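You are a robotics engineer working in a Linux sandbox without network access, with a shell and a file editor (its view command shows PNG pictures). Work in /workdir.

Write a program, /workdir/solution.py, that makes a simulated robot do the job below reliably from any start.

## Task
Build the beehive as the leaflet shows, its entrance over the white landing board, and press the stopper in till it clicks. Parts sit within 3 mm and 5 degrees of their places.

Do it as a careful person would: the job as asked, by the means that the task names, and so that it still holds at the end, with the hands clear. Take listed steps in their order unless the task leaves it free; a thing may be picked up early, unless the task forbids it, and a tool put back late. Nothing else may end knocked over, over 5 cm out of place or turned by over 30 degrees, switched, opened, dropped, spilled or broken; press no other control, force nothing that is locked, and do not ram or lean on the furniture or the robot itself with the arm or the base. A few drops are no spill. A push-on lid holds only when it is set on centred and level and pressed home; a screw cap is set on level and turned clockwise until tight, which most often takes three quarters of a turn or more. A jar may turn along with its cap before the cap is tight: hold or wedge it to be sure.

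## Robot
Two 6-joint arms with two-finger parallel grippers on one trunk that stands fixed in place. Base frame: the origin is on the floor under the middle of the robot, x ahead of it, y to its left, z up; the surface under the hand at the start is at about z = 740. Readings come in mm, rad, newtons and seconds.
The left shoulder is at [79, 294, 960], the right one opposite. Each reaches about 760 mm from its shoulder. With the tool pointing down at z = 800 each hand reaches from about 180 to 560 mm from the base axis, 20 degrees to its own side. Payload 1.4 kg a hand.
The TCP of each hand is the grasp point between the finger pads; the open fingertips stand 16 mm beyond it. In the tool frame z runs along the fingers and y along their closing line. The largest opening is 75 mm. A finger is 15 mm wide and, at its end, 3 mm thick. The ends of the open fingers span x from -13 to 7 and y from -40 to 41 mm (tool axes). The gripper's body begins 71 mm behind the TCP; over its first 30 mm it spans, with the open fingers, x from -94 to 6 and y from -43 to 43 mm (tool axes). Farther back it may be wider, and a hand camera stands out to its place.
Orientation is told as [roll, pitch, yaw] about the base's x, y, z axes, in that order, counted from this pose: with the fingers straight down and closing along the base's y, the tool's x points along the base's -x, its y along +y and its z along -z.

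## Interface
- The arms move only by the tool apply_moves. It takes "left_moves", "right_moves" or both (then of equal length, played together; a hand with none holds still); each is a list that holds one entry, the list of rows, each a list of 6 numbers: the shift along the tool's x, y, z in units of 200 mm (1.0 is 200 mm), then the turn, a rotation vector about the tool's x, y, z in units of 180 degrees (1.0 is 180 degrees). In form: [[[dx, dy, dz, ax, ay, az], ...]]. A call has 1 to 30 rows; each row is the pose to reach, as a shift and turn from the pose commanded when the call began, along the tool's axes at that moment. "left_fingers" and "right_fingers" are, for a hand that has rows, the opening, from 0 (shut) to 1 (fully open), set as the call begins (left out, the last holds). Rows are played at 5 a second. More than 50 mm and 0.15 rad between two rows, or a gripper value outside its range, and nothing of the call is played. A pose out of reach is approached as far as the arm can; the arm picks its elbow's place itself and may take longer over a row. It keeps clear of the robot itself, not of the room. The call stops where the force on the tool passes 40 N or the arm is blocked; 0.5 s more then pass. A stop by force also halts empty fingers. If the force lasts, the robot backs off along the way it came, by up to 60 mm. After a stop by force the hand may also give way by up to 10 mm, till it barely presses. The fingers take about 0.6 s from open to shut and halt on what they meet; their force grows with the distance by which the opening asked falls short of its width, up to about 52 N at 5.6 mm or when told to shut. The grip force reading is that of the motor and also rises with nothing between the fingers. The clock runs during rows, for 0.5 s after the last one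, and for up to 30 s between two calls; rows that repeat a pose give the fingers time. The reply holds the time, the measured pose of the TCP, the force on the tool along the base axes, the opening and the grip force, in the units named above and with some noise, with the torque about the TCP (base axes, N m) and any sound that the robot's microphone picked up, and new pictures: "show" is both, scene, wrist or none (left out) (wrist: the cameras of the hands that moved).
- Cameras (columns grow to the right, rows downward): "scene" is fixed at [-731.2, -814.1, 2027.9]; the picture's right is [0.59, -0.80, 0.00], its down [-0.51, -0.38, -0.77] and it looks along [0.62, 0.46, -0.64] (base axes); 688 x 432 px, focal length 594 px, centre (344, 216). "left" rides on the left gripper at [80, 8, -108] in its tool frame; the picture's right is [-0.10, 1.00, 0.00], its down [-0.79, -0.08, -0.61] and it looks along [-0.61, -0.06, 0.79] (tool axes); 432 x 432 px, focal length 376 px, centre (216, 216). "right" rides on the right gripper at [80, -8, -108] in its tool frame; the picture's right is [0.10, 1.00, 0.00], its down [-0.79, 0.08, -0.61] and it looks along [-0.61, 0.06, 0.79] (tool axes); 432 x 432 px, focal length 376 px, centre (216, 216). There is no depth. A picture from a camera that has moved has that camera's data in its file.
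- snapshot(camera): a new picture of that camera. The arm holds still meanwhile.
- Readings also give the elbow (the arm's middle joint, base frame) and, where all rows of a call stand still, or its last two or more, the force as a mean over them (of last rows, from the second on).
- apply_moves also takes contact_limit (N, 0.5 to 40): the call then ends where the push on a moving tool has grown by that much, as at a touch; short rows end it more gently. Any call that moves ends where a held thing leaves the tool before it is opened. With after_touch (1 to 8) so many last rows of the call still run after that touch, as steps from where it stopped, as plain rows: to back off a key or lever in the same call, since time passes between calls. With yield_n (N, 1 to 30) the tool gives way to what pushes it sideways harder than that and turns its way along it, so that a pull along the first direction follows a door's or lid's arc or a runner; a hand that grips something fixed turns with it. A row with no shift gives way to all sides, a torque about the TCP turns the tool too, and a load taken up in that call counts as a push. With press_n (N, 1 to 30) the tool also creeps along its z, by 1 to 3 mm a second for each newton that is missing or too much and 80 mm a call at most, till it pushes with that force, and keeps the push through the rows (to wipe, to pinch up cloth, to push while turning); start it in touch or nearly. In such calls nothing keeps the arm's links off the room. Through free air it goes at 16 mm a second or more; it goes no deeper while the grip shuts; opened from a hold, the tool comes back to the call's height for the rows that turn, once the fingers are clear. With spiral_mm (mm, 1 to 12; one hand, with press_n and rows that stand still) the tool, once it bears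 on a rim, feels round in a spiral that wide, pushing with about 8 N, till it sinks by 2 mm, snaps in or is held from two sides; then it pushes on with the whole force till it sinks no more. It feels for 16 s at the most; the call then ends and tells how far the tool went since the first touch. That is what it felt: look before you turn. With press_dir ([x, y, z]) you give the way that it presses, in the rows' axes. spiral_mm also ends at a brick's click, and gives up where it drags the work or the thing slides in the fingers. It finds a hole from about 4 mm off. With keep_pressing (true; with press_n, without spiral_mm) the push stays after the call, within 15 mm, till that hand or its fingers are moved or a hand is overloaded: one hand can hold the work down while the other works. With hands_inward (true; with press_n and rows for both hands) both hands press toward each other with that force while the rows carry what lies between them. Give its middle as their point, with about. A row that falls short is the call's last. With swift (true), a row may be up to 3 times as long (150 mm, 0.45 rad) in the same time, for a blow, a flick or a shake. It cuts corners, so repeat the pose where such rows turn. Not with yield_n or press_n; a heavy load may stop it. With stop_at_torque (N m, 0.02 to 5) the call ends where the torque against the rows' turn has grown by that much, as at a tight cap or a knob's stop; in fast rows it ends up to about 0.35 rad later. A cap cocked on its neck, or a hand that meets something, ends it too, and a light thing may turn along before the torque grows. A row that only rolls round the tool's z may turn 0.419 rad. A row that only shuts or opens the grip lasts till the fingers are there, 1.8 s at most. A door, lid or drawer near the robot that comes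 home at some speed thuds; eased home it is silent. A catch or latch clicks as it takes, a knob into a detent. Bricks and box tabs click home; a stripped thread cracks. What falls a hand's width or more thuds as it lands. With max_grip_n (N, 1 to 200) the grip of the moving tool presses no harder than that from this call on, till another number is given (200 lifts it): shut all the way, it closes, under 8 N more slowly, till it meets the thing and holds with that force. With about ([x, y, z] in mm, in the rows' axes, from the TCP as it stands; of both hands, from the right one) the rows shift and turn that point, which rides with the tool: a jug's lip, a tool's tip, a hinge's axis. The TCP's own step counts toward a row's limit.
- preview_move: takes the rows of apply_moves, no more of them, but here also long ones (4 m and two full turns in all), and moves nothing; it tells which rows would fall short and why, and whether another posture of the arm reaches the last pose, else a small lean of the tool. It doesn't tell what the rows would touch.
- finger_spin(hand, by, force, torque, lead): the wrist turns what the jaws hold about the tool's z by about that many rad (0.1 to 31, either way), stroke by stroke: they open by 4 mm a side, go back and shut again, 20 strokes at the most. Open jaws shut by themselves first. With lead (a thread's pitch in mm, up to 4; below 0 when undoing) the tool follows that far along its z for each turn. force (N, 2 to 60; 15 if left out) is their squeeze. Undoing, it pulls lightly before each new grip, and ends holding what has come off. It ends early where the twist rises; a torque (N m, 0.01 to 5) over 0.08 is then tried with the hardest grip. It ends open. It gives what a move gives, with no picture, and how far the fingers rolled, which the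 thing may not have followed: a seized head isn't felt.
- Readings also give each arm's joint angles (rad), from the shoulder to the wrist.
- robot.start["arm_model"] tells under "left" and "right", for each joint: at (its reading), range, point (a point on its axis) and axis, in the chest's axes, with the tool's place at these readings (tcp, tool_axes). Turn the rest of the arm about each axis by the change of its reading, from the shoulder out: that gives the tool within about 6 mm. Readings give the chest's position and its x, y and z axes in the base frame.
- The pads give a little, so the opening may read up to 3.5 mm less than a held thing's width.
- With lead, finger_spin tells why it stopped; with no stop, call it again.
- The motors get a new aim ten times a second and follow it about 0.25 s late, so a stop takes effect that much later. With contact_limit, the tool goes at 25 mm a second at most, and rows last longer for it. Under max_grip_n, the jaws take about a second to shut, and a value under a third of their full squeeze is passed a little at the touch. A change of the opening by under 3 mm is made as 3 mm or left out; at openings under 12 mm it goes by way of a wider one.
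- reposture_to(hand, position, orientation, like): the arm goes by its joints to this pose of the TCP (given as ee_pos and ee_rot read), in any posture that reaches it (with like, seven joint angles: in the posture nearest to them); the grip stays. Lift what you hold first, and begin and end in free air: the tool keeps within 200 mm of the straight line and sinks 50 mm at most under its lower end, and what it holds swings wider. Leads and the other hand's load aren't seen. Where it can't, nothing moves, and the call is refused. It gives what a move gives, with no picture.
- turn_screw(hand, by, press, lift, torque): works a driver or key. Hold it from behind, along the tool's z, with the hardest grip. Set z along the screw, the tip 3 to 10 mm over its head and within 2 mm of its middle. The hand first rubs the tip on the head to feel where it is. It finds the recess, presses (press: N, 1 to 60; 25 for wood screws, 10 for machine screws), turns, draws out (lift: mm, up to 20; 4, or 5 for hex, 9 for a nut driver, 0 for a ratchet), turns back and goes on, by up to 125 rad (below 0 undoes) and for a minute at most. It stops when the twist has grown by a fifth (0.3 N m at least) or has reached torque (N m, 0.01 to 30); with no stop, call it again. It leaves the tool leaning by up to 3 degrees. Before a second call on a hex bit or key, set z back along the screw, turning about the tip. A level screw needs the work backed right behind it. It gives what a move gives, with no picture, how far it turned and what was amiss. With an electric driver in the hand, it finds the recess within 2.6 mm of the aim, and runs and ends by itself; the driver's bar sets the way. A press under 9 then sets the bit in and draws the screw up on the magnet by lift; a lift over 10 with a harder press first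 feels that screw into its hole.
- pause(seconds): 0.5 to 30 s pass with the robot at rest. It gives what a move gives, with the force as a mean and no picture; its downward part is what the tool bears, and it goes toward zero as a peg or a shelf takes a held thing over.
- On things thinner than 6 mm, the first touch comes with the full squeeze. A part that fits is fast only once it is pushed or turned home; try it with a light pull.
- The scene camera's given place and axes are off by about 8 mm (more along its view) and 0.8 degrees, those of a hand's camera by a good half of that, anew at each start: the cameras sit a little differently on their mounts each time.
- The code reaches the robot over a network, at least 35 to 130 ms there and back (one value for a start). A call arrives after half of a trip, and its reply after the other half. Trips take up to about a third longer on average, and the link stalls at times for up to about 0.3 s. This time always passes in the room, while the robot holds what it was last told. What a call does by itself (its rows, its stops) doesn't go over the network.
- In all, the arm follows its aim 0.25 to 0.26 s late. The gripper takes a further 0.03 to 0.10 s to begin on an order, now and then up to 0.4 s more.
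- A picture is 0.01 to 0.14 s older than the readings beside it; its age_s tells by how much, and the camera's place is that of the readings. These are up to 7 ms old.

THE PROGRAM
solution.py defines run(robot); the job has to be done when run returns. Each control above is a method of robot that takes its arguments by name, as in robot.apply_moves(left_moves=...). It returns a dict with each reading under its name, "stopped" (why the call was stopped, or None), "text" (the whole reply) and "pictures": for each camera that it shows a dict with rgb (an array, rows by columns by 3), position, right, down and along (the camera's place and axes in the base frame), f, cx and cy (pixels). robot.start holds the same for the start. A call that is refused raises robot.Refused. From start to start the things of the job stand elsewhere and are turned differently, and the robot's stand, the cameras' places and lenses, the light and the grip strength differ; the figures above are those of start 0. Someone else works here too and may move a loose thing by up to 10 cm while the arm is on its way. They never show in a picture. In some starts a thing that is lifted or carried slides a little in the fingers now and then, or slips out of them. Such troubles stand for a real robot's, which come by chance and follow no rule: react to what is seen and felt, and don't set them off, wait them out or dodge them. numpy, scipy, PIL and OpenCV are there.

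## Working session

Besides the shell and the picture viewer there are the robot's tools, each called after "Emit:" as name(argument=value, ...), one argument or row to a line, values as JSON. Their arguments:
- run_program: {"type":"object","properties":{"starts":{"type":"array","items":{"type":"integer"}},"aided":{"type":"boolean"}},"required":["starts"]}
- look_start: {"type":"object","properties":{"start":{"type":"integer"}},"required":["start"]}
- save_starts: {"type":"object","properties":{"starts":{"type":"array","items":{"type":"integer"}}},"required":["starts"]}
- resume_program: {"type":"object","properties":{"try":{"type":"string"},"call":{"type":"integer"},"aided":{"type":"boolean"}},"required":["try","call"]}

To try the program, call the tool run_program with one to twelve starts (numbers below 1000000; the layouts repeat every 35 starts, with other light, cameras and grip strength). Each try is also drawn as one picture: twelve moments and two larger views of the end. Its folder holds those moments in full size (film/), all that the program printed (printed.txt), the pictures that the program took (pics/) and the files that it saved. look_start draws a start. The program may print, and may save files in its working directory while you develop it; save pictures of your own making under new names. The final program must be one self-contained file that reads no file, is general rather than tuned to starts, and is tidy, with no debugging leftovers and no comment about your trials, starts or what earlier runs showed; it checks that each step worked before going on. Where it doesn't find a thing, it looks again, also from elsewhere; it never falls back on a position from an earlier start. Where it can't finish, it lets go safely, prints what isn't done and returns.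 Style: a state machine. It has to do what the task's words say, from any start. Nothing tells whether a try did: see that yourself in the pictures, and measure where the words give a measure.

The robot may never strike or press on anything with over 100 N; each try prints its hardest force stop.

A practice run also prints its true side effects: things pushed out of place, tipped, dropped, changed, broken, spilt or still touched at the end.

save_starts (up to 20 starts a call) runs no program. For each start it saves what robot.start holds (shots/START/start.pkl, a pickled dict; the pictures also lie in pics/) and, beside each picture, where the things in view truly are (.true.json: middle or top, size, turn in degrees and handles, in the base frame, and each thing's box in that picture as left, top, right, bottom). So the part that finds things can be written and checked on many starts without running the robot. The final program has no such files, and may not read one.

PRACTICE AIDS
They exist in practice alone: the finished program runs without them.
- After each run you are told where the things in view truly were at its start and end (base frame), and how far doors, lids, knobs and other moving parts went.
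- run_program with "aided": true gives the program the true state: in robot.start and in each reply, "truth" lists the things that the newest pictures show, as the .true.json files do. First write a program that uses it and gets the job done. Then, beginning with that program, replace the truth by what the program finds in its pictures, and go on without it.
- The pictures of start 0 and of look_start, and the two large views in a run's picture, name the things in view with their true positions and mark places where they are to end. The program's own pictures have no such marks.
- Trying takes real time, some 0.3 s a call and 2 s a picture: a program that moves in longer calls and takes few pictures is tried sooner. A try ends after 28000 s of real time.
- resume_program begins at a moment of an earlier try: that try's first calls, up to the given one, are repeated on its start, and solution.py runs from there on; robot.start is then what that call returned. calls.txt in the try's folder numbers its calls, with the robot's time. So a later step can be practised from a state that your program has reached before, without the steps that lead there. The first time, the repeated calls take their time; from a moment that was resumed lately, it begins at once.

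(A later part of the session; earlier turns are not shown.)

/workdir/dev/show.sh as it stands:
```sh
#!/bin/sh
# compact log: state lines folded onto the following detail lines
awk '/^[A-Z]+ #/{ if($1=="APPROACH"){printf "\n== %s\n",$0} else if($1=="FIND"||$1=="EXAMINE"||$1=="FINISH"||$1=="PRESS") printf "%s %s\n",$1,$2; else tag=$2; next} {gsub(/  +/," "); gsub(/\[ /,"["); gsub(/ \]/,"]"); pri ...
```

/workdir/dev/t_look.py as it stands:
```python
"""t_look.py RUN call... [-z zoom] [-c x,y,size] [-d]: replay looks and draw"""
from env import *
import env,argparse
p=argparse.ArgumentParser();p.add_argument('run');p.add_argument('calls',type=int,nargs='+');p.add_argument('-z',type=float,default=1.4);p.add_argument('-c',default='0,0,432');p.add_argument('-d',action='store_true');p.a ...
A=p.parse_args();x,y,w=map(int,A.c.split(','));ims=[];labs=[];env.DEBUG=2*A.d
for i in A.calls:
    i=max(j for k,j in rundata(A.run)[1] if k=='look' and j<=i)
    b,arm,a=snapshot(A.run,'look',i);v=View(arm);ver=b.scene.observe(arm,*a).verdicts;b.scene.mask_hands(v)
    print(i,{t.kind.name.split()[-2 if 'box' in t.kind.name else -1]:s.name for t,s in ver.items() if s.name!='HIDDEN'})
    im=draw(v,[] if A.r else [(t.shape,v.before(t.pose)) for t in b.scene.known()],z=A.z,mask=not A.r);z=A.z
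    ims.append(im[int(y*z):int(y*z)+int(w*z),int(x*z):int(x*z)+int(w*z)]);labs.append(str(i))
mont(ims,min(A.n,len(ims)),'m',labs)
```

Emit:
run_program(
  starts=[1,4,6,12,14,17,0,11],
  aided=true,
)

```text
start 1: the program ran to its end; ended at 500 s after 217 calls; force stops 0; side effects: none; picture: runs/019_start1/film.png
truly, at the start (base frame, mm): hive floor middle [389.0, 172.0, 759.0], turned -84.0 degrees; yellow nest box middle [267.0, 363.0, 770.0], turned -95.0 degrees; entrance spout middle [579.0, 93.0, 753.0], turned -21.0 degrees; brood divider middle [293.0, -76.0, 752.0], turned -60.0 degrees; green brood box middle [490.0, 367.0, 770.0], turned -91.0 degrees; blue honey box middle [440.0, 575.0, 763.0], turned 109.0 degrees; feeder cup middle [648.0, -299.0, 753.0], turned -37.0 degrees; feeder cup middle [548.0, -211.0, 753.0], turned 103.0 degrees; red hive roof middle [510.0, -53.0, 758.0], turned -71.0 degrees; vent stopper middle [344.0, -237.0, 753.0], turned -146.0 degrees; stopper holder middle [420.0, -245.0, 748.0], turned -90.0 degrees
truly, at the end (base frame, mm): hive floor middle [390.0, 172.0, 759.0], turned -84.0 degrees; yellow nest box middle [405.0, 174.0, 798.0], turned -84.0 degrees; entrance spout middle [333.0, 166.0, 791.0], turned -84.0 degrees; green brood box middle [404.0, 173.0, 848.0], turned -84.0 degrees; blue honey box middle [404.0, 173.0, 891.0], turned 96.0 degrees; red hive roof middle [403.0, 173.0, 922.0], turned -84.0 degrees; vent stopper middle [403.0, 173.0, 924.0], turned -112.0 degrees; stopper holder middle [420.0, -245.0, 748.0], turned -90.0 degrees
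FINISH #215 t=496 
real 709 cpu 43 sim 499.7 calls 218 pics 108

start 4: the program ran to its end; ended at 515 s after 222 calls; force stops 0; side effects: none; picture: runs/019_start4/film.png
truly, at the start (base frame, mm): hive floor middle [336.0, 106.0, 759.0], turned -89.0 degrees; yellow nest box middle [250.0, 312.0, 770.0], turned 8.0 degrees; entrance spout middle [304.0, -436.0, 753.0], turned 103.0 degrees; brood divider middle [253.0, -133.0, 752.0], turned -160.0 degrees; green brood box middle [454.0, 319.0, 770.0], turned 153.0 degrees; blue honey box middle [343.0, 541.0, 763.0], turned 93.0 degrees; feeder cup middle [453.0, -316.0, 753.0], turned 115.0 degrees; feeder cup middle [559.0, -358.0, 753.0], turned -151.0 degrees; red hive roof middle [452.0, -76.0, 758.0], turned -91.0 degrees; vent stopper middle [410.0, -217.0, 753.0], turned -38.0 degrees; stopper holder middle [370.0, -295.0, 748.0], turned -90.0 degrees; leaflet middle [683.0, 148.0, 873.0], turned -96.0 degrees
truly, at the end (base frame, mm): hive floor middle [336.0, 106.0, 759.0], turned -89.0 degrees; yellow nest box middle [351.0, 106.0, 798.0], turned -89.0 degrees; entrance spout middle [280.0, 105.0, 791.0], turned -90.0 degrees; green brood box middle [351.0, 106.0, 848.0], turned 91.0 degrees; blue honey box middle [351.0, 106.0, 891.0], turned -89.0 degrees; red hive roof middle [350.0, 105.0, 922.0], turned -89.0 degrees; vent stopper middle [350.0, 105.0, 924.0], turned 5.0 degrees; stopper holder middle [370.0, -295.0, 748.0], turned -90.0 degrees
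FINISH #220 t=511 
real 674 cpu 42 sim 514.7 calls 223 pics 106

start 6: the program ran to its end; ended at 712 s after 265 calls; force stops 2, the hardest at 40 N; side effects: none; picture: runs/019_start6/film.png
truly, at the start (base frame, mm): hive floor middle [422.0, 96.0, 759.0], turned -90.0 degrees; yellow nest box middle [310.0, 301.0, 770.0], turned -77.0 degrees; entrance spout middle [296.0, -283.0, 753.0], turned 24.0 degrees; brood divider middle [312.0, -102.0, 752.0], turned 37.0 degrees; green brood box middle [542.0, 332.0, 770.0], turned 176.0 degrees; blue honey box middle [405.0, 589.0, 763.0], turned 7.0 degrees; feeder cup middle [359.0, -254.0, 753.0], turned -71.0 degrees; feeder cup middle [539.0, -227.0, 753.0], turned 141.0 degrees; red hive roof middle [543.0, -100.0, 758.0], turned -92.0 degrees; vent stopper middle [411.0, -406.0, 753.0], turned 122.0 degrees; stopper holder middle [470.0, -295.0, 748.0], turned -90.0 degrees
truly, at the end (base frame, mm): hive floor middle [422.0, 96.0, 759.0], turned -90.0 degrees; yellow nest box middle [437.0, 97.0, 798.0], turned -90.0 degrees; entrance spout middle [366.0, 96.0, 791.0], turned -90.0 degrees; green brood box middle [437.0, 97.0, 848.0], turned 91.0 degrees; blue honey box middle [437.0, 97.0, 891.0], turned -89.0 degrees; red hive roof middle [436.0, 97.0, 922.0], turned -89.0 degrees; vent stopper middle [436.0, 97.0, 924.0], turned -177.0 degrees; stopper holder middle [470.0, -295.0, 748.0], turned -90.0 degrees
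FINISH #263 t=707 
real 1017 cpu 138 sim 711.3 calls 266 pics 138

start 12: the program ran to its end; ended at 554 s after 236 calls; force stops 0; side effects: none; picture: runs/019_start12/film.png
truly, at the start (base frame, mm): hive floor middle [510.0, 154.0, 759.0], turned 170.0 degrees; yellow nest box middle [285.0, 301.0, 770.0], turned 106.0 degrees; entrance spout middle [348.0, 2.0, 753.0], turned -113.0 degrees; brood divider middle [261.0, 105.0, 752.0], turned 59.0 degrees; green brood box middle [470.0, 391.0, 770.0], turned -92.0 degrees; blue honey box middle [507.0, 579.0, 763.0], turned -24.0 degrees; feeder cup middle [622.0, -185.0, 753.0], turned -68.0 degrees; feeder cup middle [328.0, -136.0, 753.0], turned 153.0 degrees; red hive roof middle [483.0, -65.0, 758.0], turned -2.0 degrees; vent stopper middle [244.0, -92.0, 753.0], turned -21.0 degrees; stopper holder middle [420.0, -245.0, 748.0], turned -90.0 degrees; leaflet middle [724.0, 132.0, 873.0], turned -89.0 degrees
truly, at the end (base frame, mm): hive floor middle [510.0, 154.0, 759.0], turned 170.0 degrees; yellow nest box middle [507.0, 139.0, 798.0], turned 170.0 degrees; entrance spout middle [520.0, 209.0, 791.0], turned 170.0 degrees; brood divider middle [508.0, 140.0, 822.0], turned 170.0 degrees; green brood box middle [507.0, 139.0, 848.0], turned 170.0 degrees; blue honey box middle [507.0, 139.0, 891.0], turned -10.0 degrees; feeder cup middle [530.0, 134.0, 887.0], turned -26.0 degrees; feeder cup middle [484.0, 143.0, 887.0], turned -180.0 degrees; red hive roof middle [599.0, -252.0, 758.0], turned -90.0 degrees; vent stopper middle [244.0, -92.0, 753.0], turned -21.0 degrees; stopper holder middle [420.0, -245.0, 748.0], turned -90.0 degrees
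Not done: vent stopper is not in its place.
real 701 cpu 55 sim 554.3 calls 237 pics 136

start 14: the program ran to its end; ended at 423 s after 197 calls; force stops 0; side effects: none; picture: runs/019_start14/film.png
truly, at the start (base frame, mm): hive floor middle [477.0, 116.0, 759.0], turned 8.0 degrees; yellow nest box middle [309.0, 390.0, 770.0], turned -160.0 degrees; entrance spout middle [269.0, 21.0, 753.0], turned -28.0 degrees; brood divider middle [297.0, -125.0, 752.0], turned -19.0 degrees; green brood box middle [507.0, 316.0, 770.0], turned -88.0 degrees; blue honey box middle [590.0, 528.0, 763.0], turned -116.0 degrees; feeder cup middle [596.0, -243.0, 753.0], turned -14.0 degrees; feeder cup middle [436.0, -447.0, 753.0], turned -173.0 degrees; red hive roof middle [505.0, -85.0, 758.0], turned -90.0 degrees; vent stopper middle [456.0, -205.0, 753.0], turned 164.0 degrees; stopper holder middle [420.0, -295.0, 748.0], turned -90.0 degrees; leaflet middle [709.0, 100.0, 873.0], turned -91.0 degrees
truly, at the end (base frame, mm): hive floor middle [477.0, 116.0, 759.0], turned 8.0 degrees; yellow nest box middle [475.0, 131.0, 798.0], turned 7.0 degrees; entrance spout middle [484.0, 60.0, 791.0], turned 7.0 degrees; brood divider middle [297.0, -125.0, 752.0], turned -19.0 degrees; green brood box middle [507.0, 316.0, 770.0], turned -88.0 degrees; blue honey box middle [590.0, 528.0, 763.0], turned -116.0 degrees; feeder cup middle [596.0, -243.0, 753.0], turned -14.0 degrees; feeder cup middle [436.0, -447.0, 753.0], turned -173.0 degrees; red hive roof middle [505.0, -85.0, 758.0], turned -90.0 degrees; vent stopper middle [456.0, -205.0, 753.0], turned 164.0 degrees; stopper holder middle [420.0, -295.0, 748.0], turned -90.0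 degrees
Not done: vent stopper is not in its place.
real 518 cpu 48 sim 423.0 calls 198 pics 126

start 17: the program ran to its end; ended at 508 s after 218 calls; force stops 0; side effects: none; picture: runs/019_start17/film.png
truly, at the start (base frame, mm): hive floor middle [384.0, 122.0, 759.0], turned -98.0 degrees; yellow nest box middle [229.0, 426.0, 770.0], turned 12.0 degrees; entrance spout middle [592.0, -230.0, 753.0], turned 136.0 degrees; brood divider middle [212.0, -126.0, 752.0], turned -128.0 degrees; green brood box middle [452.0, 323.0, 770.0], turned -97.0 degrees; blue honey box middle [464.0, 548.0, 763.0], turned -101.0 degrees; feeder cup middle [338.0, -415.0, 753.0], turned 54.0 degrees; feeder cup middle [252.0, -336.0, 753.0], turned -50.0 degrees; red hive roof middle [456.0, -80.0, 758.0], turned -87.0 degrees; vent stopper middle [317.0, -167.0, 753.0], turned -20.0 degrees; stopper holder middle [370.0, -295.0, 748.0], turned -90.0 degrees; leaflet middle [677.0, 92.0, 873.0], turned -84.0 degrees
truly, at the end (base frame, mm): hive floor middle [384.0, 122.0, 759.0], turned -98.0 degrees; yellow nest box middle [400.0, 120.0, 798.0], turned -98.0 degrees; entrance spout middle [329.0, 129.0, 791.0], turned -98.0 degrees; green brood box middle [399.0, 120.0, 848.0], turned -98.0 degrees; blue honey box middle [399.0, 119.0, 891.0], turned 82.0 degrees; red hive roof middle [399.0, 120.0, 922.0], turned -98.0 degrees; vent stopper middle [399.0, 120.0, 924.0], turned 19.0 degrees; stopper holder middle [370.0, -295.0, 748.0], turned -90.0 degrees
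FINISH #216 t=504 
real 717 cpu 44 sim 508.3 calls 219 pics 110

start 0: the program ran to its end; ended at 601 s after 251 calls; force stops 0; side effects: none; picture: runs/019_start0/film.png
truly, at the start (base frame, mm): hive floor middle [407.0, 179.0, 759.0], turned 98.0 degrees; yellow nest box middle [249.0, 419.0, 770.0], turned -168.0 degrees; entrance spout middle [561.0, -180.0, 753.0], turned -84.0 degrees; brood divider middle [212.0, -82.0, 752.0], turned -152.0 degrees; green brood box middle [468.0, 378.0, 770.0], turned -88.0 degrees; blue honey box middle [492.0, 576.0, 763.0], turned 4.0 degrees; feeder cup middle [523.0, -245.0, 753.0], turned 116.0 degrees; feeder cup middle [372.0, -317.0, 753.0], turned 19.0 degrees; red hive roof middle [406.0, -101.0, 758.0], turned -79.0 degrees; vent stopper middle [251.0, -259.0, 753.0], turned 88.0 degrees; stopper holder middle [370.0, -245.0, 748.0], turned -90.0 degrees; leaflet middle [669.0, 108.0, 873.0], turned -93.0 degrees; mill post middle [355.0, -815.0, 781.0], turned -90.0 degrees; mill post middle [435.0, -815.0, 781.0], turned -90.0 degrees
truly, at the end (base frame, mm): hive floor middle [407.0, 179.0, 759.0], turned 98.0 degrees; yellow nest box middle [392.0, 176.0, 798.0], turned 98.0 degrees; green brood box middle [392.0, 176.0, 848.0], turned -82.0 degrees; blue honey box middle [391.0, 175.0, 891.0], turned -82.0 degrees; red hive roof middle [391.0, 176.0, 922.0], turned -82.0 degrees; vent stopper middle [391.0, 176.0, 924.0], turned 144.0 degrees; stopper holder middle [370.0, -245.0, 748.0], turned -90.0 degrees; mill post middle [355.0, -815.0, 781.0], turned -90.0 degrees
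FINISH #249 t=597 
real 883 cpu 52 sim 601.3 calls 252 pics 126

start 11: the program ran to its end; ended at 581 s after 257 calls; force stops 0; side effects: none; picture: runs/019_start11/film.png
truly, at the start (base frame, mm): hive floor middle [367.0, 124.0, 759.0], turned -84.0 degrees; yellow nest box middle [232.0, 322.0, 770.0], turned 94.0 degrees; entrance spout middle [223.0, -250.0, 753.0], turned 23.0 degrees; brood divider middle [222.0, -80.0, 752.0], turned 87.0 degrees; green brood box middle [452.0, 347.0, 770.0], turned -84.0 degrees; blue honey box middle [265.0, 581.0, 763.0], turned -134.0 degrees; feeder cup middle [557.0, -281.0, 753.0], turned 65.0 degrees; feeder cup middle [300.0, -403.0, 753.0], turned 104.0 degrees; red hive roof middle [452.0, -126.0, 758.0], turned -101.0 degrees; vent stopper middle [635.0, -284.0, 753.0], turned 174.0 degrees; stopper holder middle [370.0, -295.0, 748.0], turned -90.0 degrees; leaflet middle [684.0, 162.0, 873.0], turned -90.0 degrees
truly, at the end (base frame, mm): hive floor middle [367.0, 124.0, 759.0], turned -84.0 degrees; yellow nest box middle [382.0, 126.0, 798.0], turned -84.0 degrees; entrance spout middle [311.0, 119.0, 791.0], turned -83.0 degrees; green brood box middle [382.0, 126.0, 848.0], turned -84.0 degrees; blue honey box middle [382.0, 126.0, 891.0], turned 96.0 degrees; red hive roof middle [381.0, 125.0, 922.0], turned -84.0 degrees; vent stopper middle [381.0, 125.0, 924.0], turned -140.0 degrees; stopper holder middle [370.0, -295.0, 748.0], turned -90.0 degrees
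FINISH #255 t=577 
real 839 cpu 48 sim 581.3 calls 258 pics 122
```

```bash
cd /workdir/dev; for s in 1 4 6 17 0 11; do echo "--- $s"; ./show.sh 019_start$s | grep -E "PRESS|press|push|snap|ELSEWHERE.*(box|cup|spout|stopper|roof|divider|floor)|NOTE|FIND" | cut -c1-190; done
```

```text
--- 1
PRESS #204
 pusher left tilt 14
 press 12 [1.7 0.6 2. -0.1 0.2 0.1] [-1.5, 0.3, 8.9]
 press 18 [2.7 1.1 3.2 -0.1 0.6 -0.1] [2.2, -0.7, 17.0]
 NOTE call 212 heard: snap
 press 23 [2.4 0.3 4.9 -0.1 0.4 -0.1] [-3.1, 1.1, 18.3]
--- 4
PRESS #207
 pusher left tilt 14
 press 12 [4. 0.8 2.4 -0.4 0.8 0.1] [-0.3, 0.5, 10.9]
 press 18 [4.3 2.3 3.5 -0.6 1.1 0.] [-3.0, 2.2, 14.1]
 NOTE call 217 heard: snap
 press 23 [4.2 1.7 4.6 -0.5 0.8 0.] [-1.0, 0.3, 19.1]
--- 6
 NOTE call 172 stopped in row 8 (left hand): the held thing left the tool; 
FIND #174
FIND #181
 NOTE call 186 stopped in row 1 (left hand): the force on the tool passed its limit at 40 N (the readings are from after the stop); 
 NOTE call 187 stopped in row 1 (left hand): the force on the tool passed its limit at 40 N (the readings are from after the stop); 
FIND #206
PRESS #249
 pusher left tilt 14
 press 12 [4.7 -0.3 4. -0.1 1.3 0.1] [0.7, 0.4, 9.5]
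 press 18 [5.4 -0.1 6. -0. 1.4 -0.1] [1.2, -0.6, 14.9]
 NOTE call 260 heard: snap
 press 23 [5.3 -0.3 7.4 0. 1.3 -0.1] [-1.1, 0.7, 17.8]
--- 17
PRESS #205
 pusher left tilt 14
 press 12 [3.7 0.6 3. 0. 0.6 -0.1] [1.2, -0.1, 11.2]
 press 18 [4.8 -0.1 4.4 0. 1. -0.] [-1.7, 0.5, 14.0]
 NOTE call 213 heard: snap
 press 23 [4.4 0.3 5.7 0.1 0.9 -0.] [-4.1, 1.2, 19.1]
--- 0
PRESS #237
 pusher left tilt 14
 press 12 [3.9 1.2 2.8 -0.4 0.6 0.1] [-1.6, 1.0, 8.2]
 press 18 [4.8 1.4 4.2 -0.5 0.9 0.1] [-2.3, 1.8, 13.7]
 NOTE call 246 heard: snap
 press 23 [4.5 1.3 5.4 -0.4 0.8 0.2] [-1.3, 0.7, 18.2]
--- 11
PRESS #225
 pusher left tilt 14
 press 12 [4.9 -0.1 4. 0.1 1.2 -0.1] [-0.4, 1.0, 7.7]
 press 18 [5.3 0.5 4.9 0.1 1.3 -0.3] [0.6, 0.2, 16.0]
 press 23 [5.7 0.4 5.9 0.1 1.4 -0.2] [-1.3, 1.5, 17.6]
 press 27 [5.7 0. 6.4 0.2 1.5 -0.2] [-1.3, 0.1, 22.1]
 press 31 [7.7 -0.2 8.9 0.2 2.1 -0.2] [-0.9, 1.1, 24.0]
 press 35 [8.7 -0.2 11.8 0.2 2.3 -0.3] [-0.5, 0.0, 27.0]
PRESS #241
 pusher left tilt 14
 press 12 [4.2 0.2 4.1 -0. 0.9 0.2] [1.5, -1.2, 10.0]
 press 18 [4.7 0.3 5.2 -0. 1.1 0.1] [1.5, -1.1, 15.5]
 press 23 [4.8 0.3 6.2 0.1 1.2 0.] [0.2, 0.4, 18.9]
 press 27 [5.1 -0.5 6.8 0.1 1.2 0.1] [-2.0, 1.6, 21.7]
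 NOTE call 252 heard: snap
 press 31 [6.9 -0.7 10.5 0.1 1.9 0.] [-1.8, 1.1, 24.1]
```

```bash
cd /workdir/dev; ./show.sh 019_start12 | tail -32 | cut -c1-190; echo; ./show.sh 019_start14 | awk '/brood divider/{f=1} f' | head -60 | cut -c1-190
```

```text
== APPROACH #128 t=306 feeder cup
 seen SEEN [1.6 0.8 -0. -0. 0. 0.5]
 seen SEEN [1.7 1.2 -0. -0. 0. -0.]
#135 off grip SEEN [0.9 0.2 0.7 0. 0.3 -0.1]
 in hand SEEN 26.6 [0.2 -0.1 -0. 0.5 -0.2 0.3]
#137 carried True SEEN ['H', 'H', 'S', 'S', 'H', 'H', 'H'] [-0.1 0.1 0. -0. -0. 0.1]
 allows margin 0.49 room 1.1
#139 align S S [-1.4 0.5 12.1 -0.2 0.2 0.] +- [0.3 0.4 0.4] | true [-2. 1.2 13.1] yaw 10 tilt 0
 allows margin 0.49 room 1.0
#141 mouth [-0.8 -0.6 -0.3 0.4 0.2 -0.] | true [-0.4 0.1 1.1] yaw 10 tilt 1
 home [-0.1 -1.2 -0.3 -0.3 -0.3 -0.] | true [-1. -0.7 0.1] yaw 10 tilt 0
#146 check ['S'] [0.7 -0.4 0.2 -0.3 -0. -0.] | true [0.4 -0.5 0.1] yaw 10 tilt 0
#146 plan cost 9.4 right tilt 48 hold 1 to seat

== APPROACH #146 t=351 red hive roof
 seen SEEN [0.1 0. -0. -0. 0. -0.]
 seen SEEN [0.1 0.1 0. 0. 0. 0.]
#153 off grip SEEN [-0.2 -0.5 -0.6 -0.1 -0.1 -0.]
 in hand SEEN 17.6 [0.2 -0.3 -0.1 0.1 -0.2 0.]
#155 carried True SEEN ['H', 'H', 'H', 'H', 'H', 'H', 'H', 'H'] [-0. -0. 0. -0. -0. -0.]
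#156 carried True SEEN ['H', 'H', 'H', 'G', 'H', 'H', 'H', 'H'] [0. 0. 0. 0. 0. 0.]
#157 align S None [0.7 1.6 6.9 0.3 0. -0.1] +- [1.8 1.8 0.6] 
FIND #163
FIND #182
FIND #201
FIND #224
FIND #229
#232 plan cost inf FIND #232 t=547 
Not done: red hive roof is not in its place.
Not done: vent stopper is not in its place.
real 701 cpu 55 sim 554.3 calls 237 pics 136

Not done: brood divider is not in its place.
Not done: green brood box is not in its place.
Not done: blue honey box is not in its place.
Not done: feeder cup is not in its place.
Not done: feeder cup is not in its place.
Not done: red hive roof is not in its place.
Not done: vent stopper is not in its place.
real 518 cpu 48 sim 423.0 calls 198 pics 126
```

```bash
cd /workdir/dev; ./show.sh 019_start14 | tail -n +8 | head -70 | cut -c1-190; echo ------; ./show.sh 019_start11 | awk '/vent stopper/{f=1} f' | cut -c1-190;  ./show.sh 019_start6 | awk '/blue honey/{f=1} f' | head -70| cut -c1-190
```

```text
#27 off grip SEEN [-0.4 0.1 -0.9 -0. -0.1 -0.3]
 in hand SEEN 19.7 [-0.3 0.2 -0.1 0.2 -0.1 -0.1]
#29 carried True SEEN ['H'] [-0. 0. 0. 0. 0. -0.]
#30 align S None [1.5 -0.9 6. -0. -0. 0.3] +- [3. 2.6 0.8] 
#36 plan cost 3.1 left tilt 0 hold 0 to seat

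== APPROACH #36 t=86 yellow nest box
 seen SEEN [0.6 -0. 0. 0. -0. -0.1]
 seen SEEN [0.6 -0. 0. 0. -0. -0.1]
#42 off grip SEEN [1. 0.7 -0.3 -0. 0.3 0.]
 in hand SEEN 19.7 [-0.2 0.2 -0. 0. 0.1 -0.1]
#44 carried True SEEN ['S'] [0.1 0. 0. -0. 0. -0.]
 allows margin 0.47 room 23.3
#47 align S H [0.4 1. 12.1 0.2 -0. 0.] +- [0.5 0.3 0.6] | true [1.1 -0. 11.] yaw 0 tilt 0
 allows margin 0.47 room 23.3
#49 mouth [-0.8 -0.2 0.9 0.3 -0. -0.3] | true [1. -1. 0.] yaw 0 tilt 0
 home [0.2 0.1 0.2 0.1 -0.3 -0.4] | true [1.1 -0. 0.] yaw 0 tilt 0
#54 check ['S'] [-0.5 0.2 1.2 -0. 0.3 -0.4] | true [1.1 -0. 0.] yaw 0 tilt 0
#54 plan cost 7.9 right tilt 0 hold 0 to [280.5 25.9]

== APPROACH #54 t=129 entrance spout
 seen SEEN [0. 0.3 0. -0. 0. 0.]
 seen SEEN [0. 0.3 0. -0. 0. 0.]
#61 off grip SEEN [0.1 -0.4 -0.2 0.1 0.1 -0.1]
 in hand SEEN 25.3 [-0.5 -0. 0.2 0. 0.4 0.2]
#63 carried True SEEN ['S', 'H'] [0. 0. 0. 0. 0. 0.]
#64 align S None [0.8 1.3 5.9 0.2 -0. 0.] +- [1.6 1.7 0.6] 
#70 plan cost 4.9 right tilt 28 hold 2 to seat

== APPROACH #70 t=166 entrance spout
 seen SEEN [0.2 -0.2 -0. -0. 0. -0.]
 seen SEEN [0.2 -0.1 0. -0. 0. -0.]
#75 off grip SEEN [1.4 0.7 -0. -0. 0.3 -0.2]
 in hand SEEN 25.2 [-0.4 0.1 -0.6 0.1 0.8 -0.]
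#77 carried True SEEN ['S', 'S'] [0.3 -0.2 -0. 0. -0. 0.]
 allows margin 0.50 room 3.8
#79 align S S [-0.3 -22.1 1.5 0.6 0.2 -0.1] +- [0.2 0.7 0.3] | true [-1.9 -21.6 1.3] yaw 0 tilt 1
 allows margin 0.49 room 3.3
#81 mouth [-0.5 -7.5 0.5 1.2 -0.3 0.5] | true [0.4 -7.6 -0.7] yaw 1 tilt 1
 home [0.5 -0.1 0.4 -0.3 0.1 -0.] | true [0.2 0.3 -0.7] yaw 0 tilt 1
#86 check ['A', 'G', 'H', 'H'] [0.6 0.1 0.3 -0.3 0.1 0.] | true [0.3 -0.6 -1.7] yaw 0 tilt 3
FIND #93
FIND #115
FIND #134
FIND #157
FIND #176
FIND #195
#195Not done: entrance spout is not in its place.
Not done: brood divider is not in its place.
Not done: green brood box is not in its place.
Not done: blue honey box is not in its place.
Not done: feeder cup is not in its place.
Not done: feeder cup is not in its place.
Not done: red hive roof is not in its place.
Not done: vent stopper is not in its place.
real 518 cpu 48 sim 423.0 calls 198 pics 126
------
== APPROACH #207 t=478 vent stopper
 seen SEEN [-0.4 0.5 -0. 0. 0. 1.]
 seen SEEN [-0.5 0.4 -0. -0. 0. 0.1]
#214 off grip SEEN [0.4 1.7 -0.5 -0. 0. -0.1]
 in hand SEEN 24.3 [-0.3 0. -0.4 0.2 0.4 -0.2]
#216 carried True SEEN ['H', 'H', 'H', 'H', 'S', 'H', 'H', 'H', 'H'] [-0.2 0.1 0. -0. -0. 0.]
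 allows margin 0.75 room 1.5
#218 align S S [0. -0.4 16.4 0.1 -0.3 0.] +- [0.8 0.2 0.3] | true [-0.8 -0.6 16.] yaw -55 tilt 1
 allows margin 0.74 room 1.5
#220 mouth [-1.6 -1. 0.6 0.1 0.9 -0.] | true [0. 0. 1.] yaw -55 tilt 0
 home [0.6 -0.5 1.3 -0. -0.3 0.] | true [0. 0. 1.] yaw -55 tilt 0
#225 check ['S'] [0.6 -0.5 1.7 -0.2 -0.2 -0.] | true [0. 0. 1.] yaw -55 tilt 0
PRESS #225
 pusher left tilt 14
 press 12 [4.9 -0.1 4. 0.1 1.2 -0.1] [-0.4, 1.0, 7.7]
 press 18 [5.3 0.5 4.9 0.1 1.3 -0.3] [0.6, 0.2, 16.0]
 press 23 [5.7 0.4 5.9 0.1 1.4 -0.2] [-1.3, 1.5, 17.6]
 press 27 [5.7 0. 6.4 0.2 1.5 -0.2] [-1.3, 0.1, 22.1]
 press 31 [7.7 -0.2 8.9 0.2 2.1 -0.2] [-0.9, 1.1, 24.0]
 press 35 [8.7 -0.2 11.8 0.2 2.3 -0.3] [-0.5, 0.0, 27.0]
#241 check ['S'] [0.7 -0.5 1.7 -0.4 -0.2 -0.] | true [0. 0. 1.] yaw -55 tilt 0
PRESS #241
 pusher left tilt 14
 press 12 [4.2 0.2 4.1 -0. 0.9 0.2] [1.5, -1.2, 10.0]
 press 18 [4.7 0.3 5.2 -0. 1.1 0.1] [1.5, -1.1, 15.5]
 press 23 [4.8 0.3 6.2 0.1 1.2 0.] [0.2, 0.4, 18.9]
 press 27 [5.1 -0.5 6.8 0.1 1.2 0.1] [-2.0, 1.6, 21.7]
 NOTE call 252 heard: snap
 press 31 [6.9 -0.7 10.5 0.1 1.9 0.] [-1.8, 1.1, 24.1]
#255 check ['S'] [0.5 -0.5 0.4 -0.5 -0.2 -0.] | true [0. 0. 0.] yaw -56 tilt 0
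FINISH #255
#255real 839 cpu 48 sim 581.3 calls 258 pics 122
== APPROACH #108 t=261 blue honey box
 seen SEEN [0.6 0.1 -0. 0. -0. -0.1]
 seen SEEN [-0.2 0.9 -0. 0. -0. -0.1]
#114 off grip SEEN [1.1 -1.7 0.4 0.3 0.4 -0.1]
 in hand SEEN 19.7 [0.1 -0. 0.2 -0.2 -0.1 0.1]
#116 carried True SEEN ['H', 'H', 'H', 'H', 'S'] [0. -0. 0. 0. 0. 0.]
 allows margin 0.45 room 9.0
#118 align S H [0. -0.3 14.5 0.3 0.2 -0.2] +- [0.5 0.3 0.6] | true [1. 0. 14.] yaw 0 tilt 0
 allows margin 0.45 room 8.9
#120 mouth [-0.2 -1.3 0.7 -0.5 0. -0.2] | true [0. 0. 1.] yaw 0 tilt 1
 home [-0. 0.5 -1.1 0.1 -0.2 0.] | true [1. 1. 0.] yaw 0 tilt 0
#125 check ['S'] [0.5 0.7 -0.6 0.4 -0.2 -0.1] | true [1. 1. 0.] yaw 0 tilt 0
#125 plan cost 5.0 right tilt 35 hold 0 to seat

== APPROACH #125 t=302 feeder cup
 seen SEEN [-0.2 -0.6 -0.1 -0. -0. 0.3]
 seen SEEN [-0.2 -0.8 -0.1 -0. -0. 0.]
#132 off grip SEEN [0.3 -0.7 1.2 0.2 -0. 0.2]
 in hand SEEN 26.9 [-0.2 -0.1 -0.1 0.2 0.7 0.3]
#134 tight path -10.2 room 19.1
 carried True SEEN ['H', 'H', 'S', 'S', 'H', 'H'] [-0.1 -0.3 0.1 0.1 -0.2 -0.1]
 allows margin 0.56 room 1.3
#136 align S S [0.9 -4.1 12.5 -0.1 -0.8 -0.] +- [0.6 0.2 0.3] | true [0.2 -3.6 12.1] yaw 49 tilt 1
 align S S [-0.4 -1.7 7.3 -0. 0.1 0.] +- [0.5 0.2 0.2] | true [-1. -1.7 7.1] yaw 50 tilt 0
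 allows margin 0.52 room 1.2
#139 mouth [-1.4 -0.2 -0.5 -0.4 0.6 0.] | true [0. 0. 1.1] yaw 50 tilt 1
 home [0.8 -0.4 0.8 -0.2 -0. -0.] | true [0. 0. 0.1] yaw 50 tilt 0
#144 check ['S'] [0.7 -0.1 1.1 0.4 -0.2 0.] | true [0.9 -0.5 0.1] yaw 50 tilt 0
#144 plan cost 4.4 right tilt 28 hold 0 to seat

== APPROACH #144 t=345 feeder cup
 tight path -12.6 room 15.2
 seen SEEN [-0.8 -0.2 0. -0. -0. 0.3]
 seen SEEN [-0.7 -0. 0. -0. -0. 0.]
#149 off grip SEEN [-1.3 1. -0.9 -0.2 -0.3 -0.1]
 in hand SEEN 26.5 [-0.3 0.1 0.3 -0.4 0.1 -0.2]
#151 tight path -12.9 room 15.3
 carried True SEEN ['H', 'H', 'H', 'S', 'H', 'H', 'S'] [-0. 0. 0. 0. -0.1 0.]
 allows margin 0.52 room 3.5
#153 align S S [1.5 -1.2 9. 0.1 -0.7 0.] +- [0.6 0.2 0.3] | true [0. -1.4 10.1] yaw -83 tilt 1
 allows margin 0.49 room 3.4
#155 mouth [-0. -0.3 -1.1 -0.2 0.5 0.] | true [-0. 0. 1.1] yaw -83 tilt 0
 home [1.2 0.4 -0.2 -0.1 -0.5 -0.] | true [-0.7 -0.7 0.1] yaw -83 tilt 0
#160 check ['S'] [0.9 0.3 -0.2 0.2 -0.5 0.] | true [-0.7 -0.7 0.1] yaw -83 tilt 0
#160 plan cost 5.6 left tilt 35 hold 1 to seat

== APPROACH #160 t=381 red hive roof
 tight path -10.6 room 19.0
 seen SEEN [0. 0.1 0. 0. 0. -0.]
 seen SEEN [0. 0.1 0. 0. 0. -0.]
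#169 off grip SEEN [3.4 2.3 1.4 -0.3 0.6 0.3]
 in hand SEEN 17.7 [0. -0.2 0.3 0.1 -0.1 -0.1]
#171 tight path -6.5 room 22.3
 NOTE call 172 stopped in row 8 (left hand): the held thing left the tool; 
FIND #174
#178 plan cost 5.5 left tilt 28 hold 1 to seat

== APPROACH #178 t=443 red hive roof
 tight path -21.6 room -6.3
 seen GONE [0. 0. 0. -0. -0. 0.]
FIND #181
#183 plan cost 5.7 left tilt 28 hold 1 to seat

== APPROACH #183 t=506 red hive roof
 tight path -17.0 room -12.2
#185 plan cost 6.1 left tilt 35 hold 1 to seat

== APPROACH #185 t=529 red hive roof
 NOTE call 186 stopped in row 1 (left hand): the force on the tool passed its limit at 40 N (the readings are from after the stop); 
 NOTE call 187 stopped in row 1 (left hand): the force on the tool passed its limit at 40 N (the readings are from after the stop); 
```

```bash
cd /workdir/dev; python3 t_look.py 019_start12 155 156 158 164 165 166 -z 1.2 -d | cut -c1-200 | head -60
```

```text
view right [441. -67. 812.]
   held red hive roof q 0.80 n 121 0 [ 0.21 -0.4  -0.18  0.05 -0.19  0.02]
   track green brood box blur 1.2 share 0.68 q 0.96 n 48 0
155 {'roof': 'SEEN', 'brood': 'SEEN'}
view right [463. 144. 993.]
   held red hive roof q 0.74 n 137 423 [ 5.34  0.18  3.13 -0.51  1.01  0.06]
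156 {'roof': 'SEEN'}
view right [ 601. -202.  825.]
   held red hive roof q 0.82 n 137 1 [ 0.16 -0.08 -0.18  0.02  0.16 -0.06]
   track honey jar blur 2.4 share 0.77 q 0.62 n 97 2
157 {'roof': 'SEEN', 'jar': 'SEEN', 'honey': 'GONE'}
view right [405.  34. 977.]
   track feeder cup blur 15.8 share 1.00 q 0.00 n 0 
   track feeder cup blur 14.4 share 1.00 q 0.00 n 0 
   track green brood box blur 19.0 share 0.75 q 0.00 n 0 
     try blue honey box [506. 125. 869.] lean 0 q 0.46 n 276 share 0.80 agree 0.52 1
     try blue honey box [554. 190. 869.] lean 0 q 0.21 n 246 share 0.82 agree -0.06 4
     try blue honey box [540. 172. 869.] lean 0 q 0.19 n 249 share 0.79 agree 0.10 1
     try blue honey box [467. 339. 869.] lean 0 q 0.20 n 125 share 0.57 agree -0.12 15
164 {'cup': 'GONE', 'brood': 'GONE', 'honey': 'GONE'}
view right [ 408.   37. 1034.]
   track feeder cup blur 15.7 share 1.00 q 0.00 n 0 
   track feeder cup blur 14.4 share 1.00 q 0.00 n 0 
   track green brood box blur 17.7 share 0.84 q 0.00 n 0 
     try blue honey box [525. 160. 869.] lean 0 q 0.32 n 339 share 0.83 agree 0.02 13
     try blue honey box [509. 138. 869.] lean 0 q 0.29 n 277 share 0.69 agree 0.65 2
     try blue honey box [463.  44. 869.] lean 0 q 0.20 n 217 share 0.51 agree 0.08 0
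     try blue honey box [515. 156. 869.] lean 0 q 0.19 n 345 share 0.81 agree 0.25 0
165 {'cup': 'GONE', 'brood': 'GONE', 'honey': 'GONE'}
view right [ 408.   37. 1034.]
   track feeder cup blur 15.7 share 1.00 q 0.00 n 0 
   track feeder cup blur 14.4 share 1.00 q 0.00 n 0 
   track green brood box blur 17.7 share 0.84 q 0.00 n 0 
     try blue honey box [525. 160. 869.] lean 0 q 0.32 n 339 share 0.83 agree 0.02 13
     try blue honey box [509. 138. 869.] lean 0 q 0.29 n 277 share 0.69 agree 0.65 2
     try blue honey box [463.  44. 869.] lean 0 q 0.20 n 217 share 0.51 agree 0.08 0
     try blue honey box [515. 156. 869.] lean 0 q 0.19 n 345 share 0.81 agree 0.25 0
165 {'cup': 'GONE', 'brood': 'GONE', 'honey': 'GONE'}
```

View /workdir/pics/m.png

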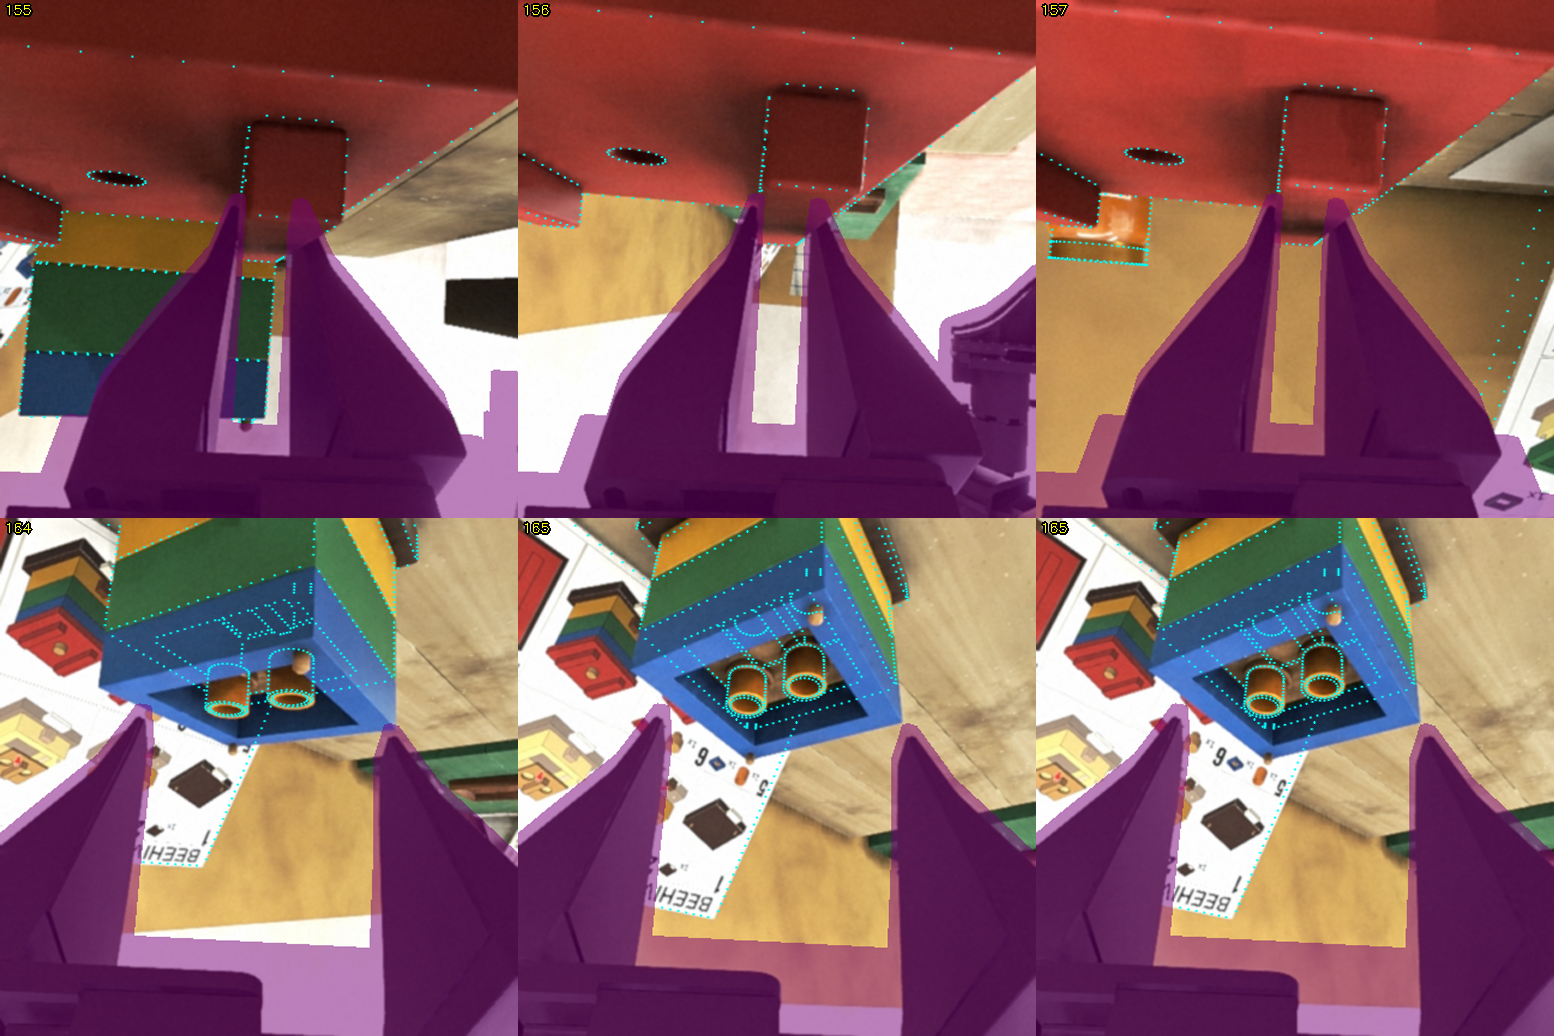

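```bash
cd /workdir/dev; python3 t_look.py 019_start14 29 86 87 88 89 90 91 93 -z 0.9 -n 4 -d | cut -c1-200 | grep -v try | head -70
```

```text
view left [331. 335. 816.]
   held yellow nest box q 0.93 n 100 0 [-0.34  0.22 -0.13  0.17 -0.15 -0.14]
   track green brood box blur 1.6 share 0.16 q 0.97 n 41 1
   votes green brood box [ 3.47 -2.93  3.47 -2.93]
29 {'nest': 'SEEN', 'brood': 'SEEN'}
view right [489.  38. 864.]
   track entrance spout blur 3.3 share 0.85 q 0.42 n 62 3
   track yellow nest box blur 1.4 share 0.61 q 0.90 n 216 17
   track hive floor blur 0.5 share 0.39 q 0.88 n 72 5
86 {'spout': 'AMISS', 'nest': 'SEEN', 'floor': 'SEEN'}
view right [486.  -6. 879.]
   track entrance spout blur 16.3 share 0.72 q 0.00 n 0 
   track yellow nest box blur 9.9 share 0.85 q 0.87 n 292 1
   track hive floor blur 0.4 share 0.64 q 0.81 n 120 6
87 {'spout': 'GONE', 'nest': 'SEEN', 'floor': 'SEEN'}
view right [486.  -6. 879.]
   track entrance spout blur 16.3 share 0.72 q 0.00 n 0 
   track yellow nest box blur 9.9 share 0.85 q 0.87 n 292 1
   track hive floor blur 0.4 share 0.64 q 0.81 n 120 6
87 {'spout': 'GONE', 'nest': 'SEEN', 'floor': 'SEEN'}
view right [486.  -6. 879.]
   track entrance spout blur 16.3 share 0.72 q 0.00 n 0 
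   track yellow nest box blur 9.9 share 0.85 q 0.87 n 292 1
   track hive floor blur 0.4 share 0.64 q 0.81 n 120 6
87 {'spout': 'GONE', 'nest': 'SEEN', 'floor': 'SEEN'}
view left [461.  95. 890.]
   track yellow nest box blur 17.2 share 0.65 q 0.91 n 229 1
   track red hive roof blur 1.3 share 0.73 q 0.83 n 223 4
90 {'nest': 'SEEN', 'roof': 'SEEN'}
view left [496.  70. 898.]
   track yellow nest box blur 15.9 share 0.61 q 0.87 n 227 2
   track hive floor blur 0.4 share 0.41 q 0.80 n 62 1
   track red hive roof blur 1.4 share 0.52 q 0.89 n 148 2
91 {'nest': 'SEEN', 'floor': 'SEEN', 'roof': 'SEEN'}
view right [ 240. -434. 1040.]
   track feeder cup blur 1.7 share 1.00 q 0.83 n 83 1
   track stopper holder blur 0.4 share 0.90 q 0.89 n 96 2
   track vent stopper blur 0.7 share 1.00 q 0.88 n 53 0
93 {'cup': 'SEEN', 'holder': 'SEEN', 'stopper': 'SEEN', 'spout': 'GONE'}
```

View /workdir/pics/m.png

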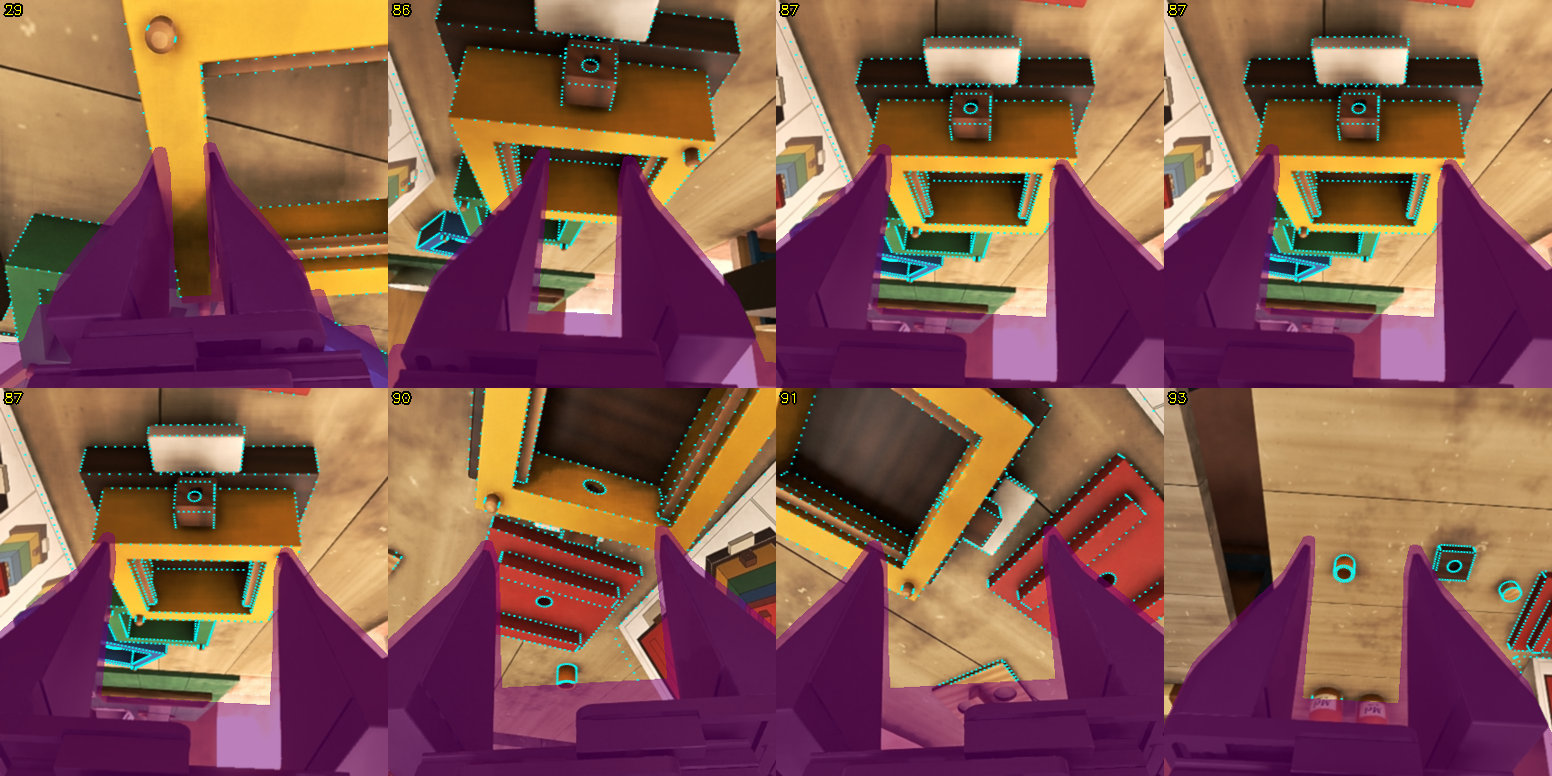

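```bash
cd /workdir/dev; ./show.sh 019_start6 | awk '/left the tool/{f=1} f' | head -60| cut -c1-190; python3 t_look.py 019_start14 30 45 -z 0.9 -n 4 -d | cut -c1-200 | grep -v try | head; cp ../pics/m.png /tmp/a.png;  python3 t_look.py 019_start6 174 177 178 181 183 189 206 208 -z 0.9 -n 4 | cut -c1-200 | grep -v try | head -70; python3 -c "
import cv2,numpy as np
a=cv2.imread('/tmp/a.png');b=cv2.imread('/workdir/pics/m.png');a=np.pad(a,((0,0),(0,b.shape[1]-a.shape[1]),(0,0)));cv2.imwrite('/workdir/pics/m.png',np.vstack([a,b]))"
```

```text
 NOTE call 172 stopped in row 8 (left hand): the held thing left the tool; 
FIND #174
#178 plan cost 5.5 left tilt 28 hold 1 to seat

== APPROACH #178 t=443 red hive roof
 tight path -21.6 room -6.3
 seen GONE [0. 0. 0. -0. -0. 0.]
FIND #181
#183 plan cost 5.7 left tilt 28 hold 1 to seat

== APPROACH #183 t=506 red hive roof
 tight path -17.0 room -12.2
#185 plan cost 6.1 left tilt 35 hold 1 to seat

== APPROACH #185 t=529 red hive roof
 NOTE call 186 stopped in row 1 (left hand): the force on the tool passed its limit at 40 N (the readings are from after the stop); 
 NOTE call 187 stopped in row 1 (left hand): the force on the tool passed its limit at 40 N (the readings are from after the stop); 
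#187 plan cost 6.2 right tilt 35 hold 0 to seat

== APPROACH #187 t=530 red hive roof
 tight path -6.5 room 17.6
 seen SEEN [0.9 0.6 0.9 0.2 -0. 0.]
 seen SEEN [0.9 0.7 0.9 0.4 0.1 0.]
#196 off grip SEEN [2.5 -2. 0.6 0.1 0.3 -0.]
 in hand SEEN 17.7 [-0.5 -0. 0.3 0. -0.1 -0.1]
#198 tight path -25.2 room 3.7
 carried True SEEN ['H', 'H', 'H', 'H', 'H', 'H', 'H', 'H'] [-0. 0. 0. -0. -0. -0.]
#199 tight path -7.0 room 20.3
 carried True SEEN ['H', 'H', 'H', 'G', 'H', 'H', 'H', 'S'] [0. 0. 0. 0. 0. 0.]
#200 align S None [0.6 1.4 5.5 0.5 -0.1 -0.4] +- [1.7 1.8 0.5] 
FIND #206
#209 plan cost 4.1 left tilt 14 hold 1 to seat

== APPROACH #209 t=584 red hive roof
 seen SEEN [-0.3 -0.1 -0. 0. 0. -0.]
 seen SEEN [-0.3 -0.1 0. 0. -0. -0.1]
#214 off grip SEEN [-1.1 -1.7 -1.2 0.4 -0.3 -0.]
 in hand SEEN 17.7 [0. -0.4 0.2 -0.2 -0. 0.1]
#216 carried True SEEN ['H', 'H', 'H', 'S', 'H', 'H', 'S', 'H'] [0.1 0. -0. -0. 0. -0.]
 allows margin 0.43 room 20.9
#218 align S H [-1.2 0. 15.2 -0.5 1.1 0.1] +- [0.7 0.9 0.7] | true [-0. 0. 15.] yaw 0 tilt 1
 align S H [-0.2 0.7 13.4 0. 0.6 0.2] +- [0.7 0.9 0.7] | true [1. -0. 14.] yaw 0 tilt 1
 allows margin 0.43 room 20.9
#221 mouth [0.2 0.8 0.2 1. -0.1 0.2] | true [-0. 0. 1.] yaw 0 tilt 1
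 home [-0.5 0.3 -1.5 0.2 0.1 -0.] | true [-0. 0. 0.] yaw 0 tilt 0
#226 check ['S'] [0.2 0. 0.1 0.5 0.2 0.1] | true [1. -0. 0.] yaw 0 tilt 0
#226 plan cost 5.6 right tilt 35 hold 0 to seat

== APPROACH #226 t=624 vent stopper
 seen SEEN [-0.4 -0.2 0. -0. -0. 0.9]
 seen SEEN [-0.7 -0.5 -0. -0. 0. -1.5]
#235 off grip SEEN [-4. -1.6 0.6 -0.2 -0.7 -0.3]
 in hand SEEN 24.1 [-0.6 -0.2 -0.3 1.1 0.3 0.6]
#237 tight path -10.0 room 19.3
 carried True SEEN ['H', 'H', 'H', 'H', 'S', 'H', 'H', 'H', 'H'] [-0.1 -0.1 -0. 0. -0.1 0.1]
 allows margin 0.47 room 3.0
#239 align S S [-1. 2.2 15.1 -0.3 0. 0.] +- [0.7 0.2 0.3] | true [-2.3 2.1 15.] yaw -87 tilt 1
 allows margin 0.46 room 2.7
#241 mouth [1.2 -0.5 9.6 -0.3 -0.3 -0.] | true [0.1 -2.2 11.] yaw -88 tilt 1
#242 align S S [-0.5 -0.2 15.1 -0.1 -0.3 -0.] +- [0.7 0.2 0.3] | true [-1.7 -1. 15.] yaw -88 tilt 0
view left [250. 523. 819.]
   held yellow nest box q 0.92 n 100 1 [-0.1  -0.14  0.46 -0.14  0.01 -0.04]
30 {'nest': 'SEEN'}
view left [251. 523. 817.]
   held yellow nest box q 0.90 n 83 0 [-0.11  0.19 -0.06  0.06  0.15 -0.19]
44 {'nest': 'SEEN'}
174 {'honey': 'AMISS', 'roof': 'GONE'}
175 {'roof': 'GONE'}
178 {'roof': 'SEEN'}
181 {'brood': 'AMISS', 'roof': 'GONE'}
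183 {'cup': 'SEEN', 'honey': 'SEEN', 'holder': 'SEEN', 'roof': 'SEEN'}
183 {'cup': 'SEEN', 'honey': 'SEEN', 'holder': 'SEEN', 'roof': 'SEEN'}
206 {'roof': 'SEEN', 'cup': 'GONE', 'honey': 'GONE'}
206 {'roof': 'SEEN', 'cup': 'GONE', 'honey': 'GONE'}
```

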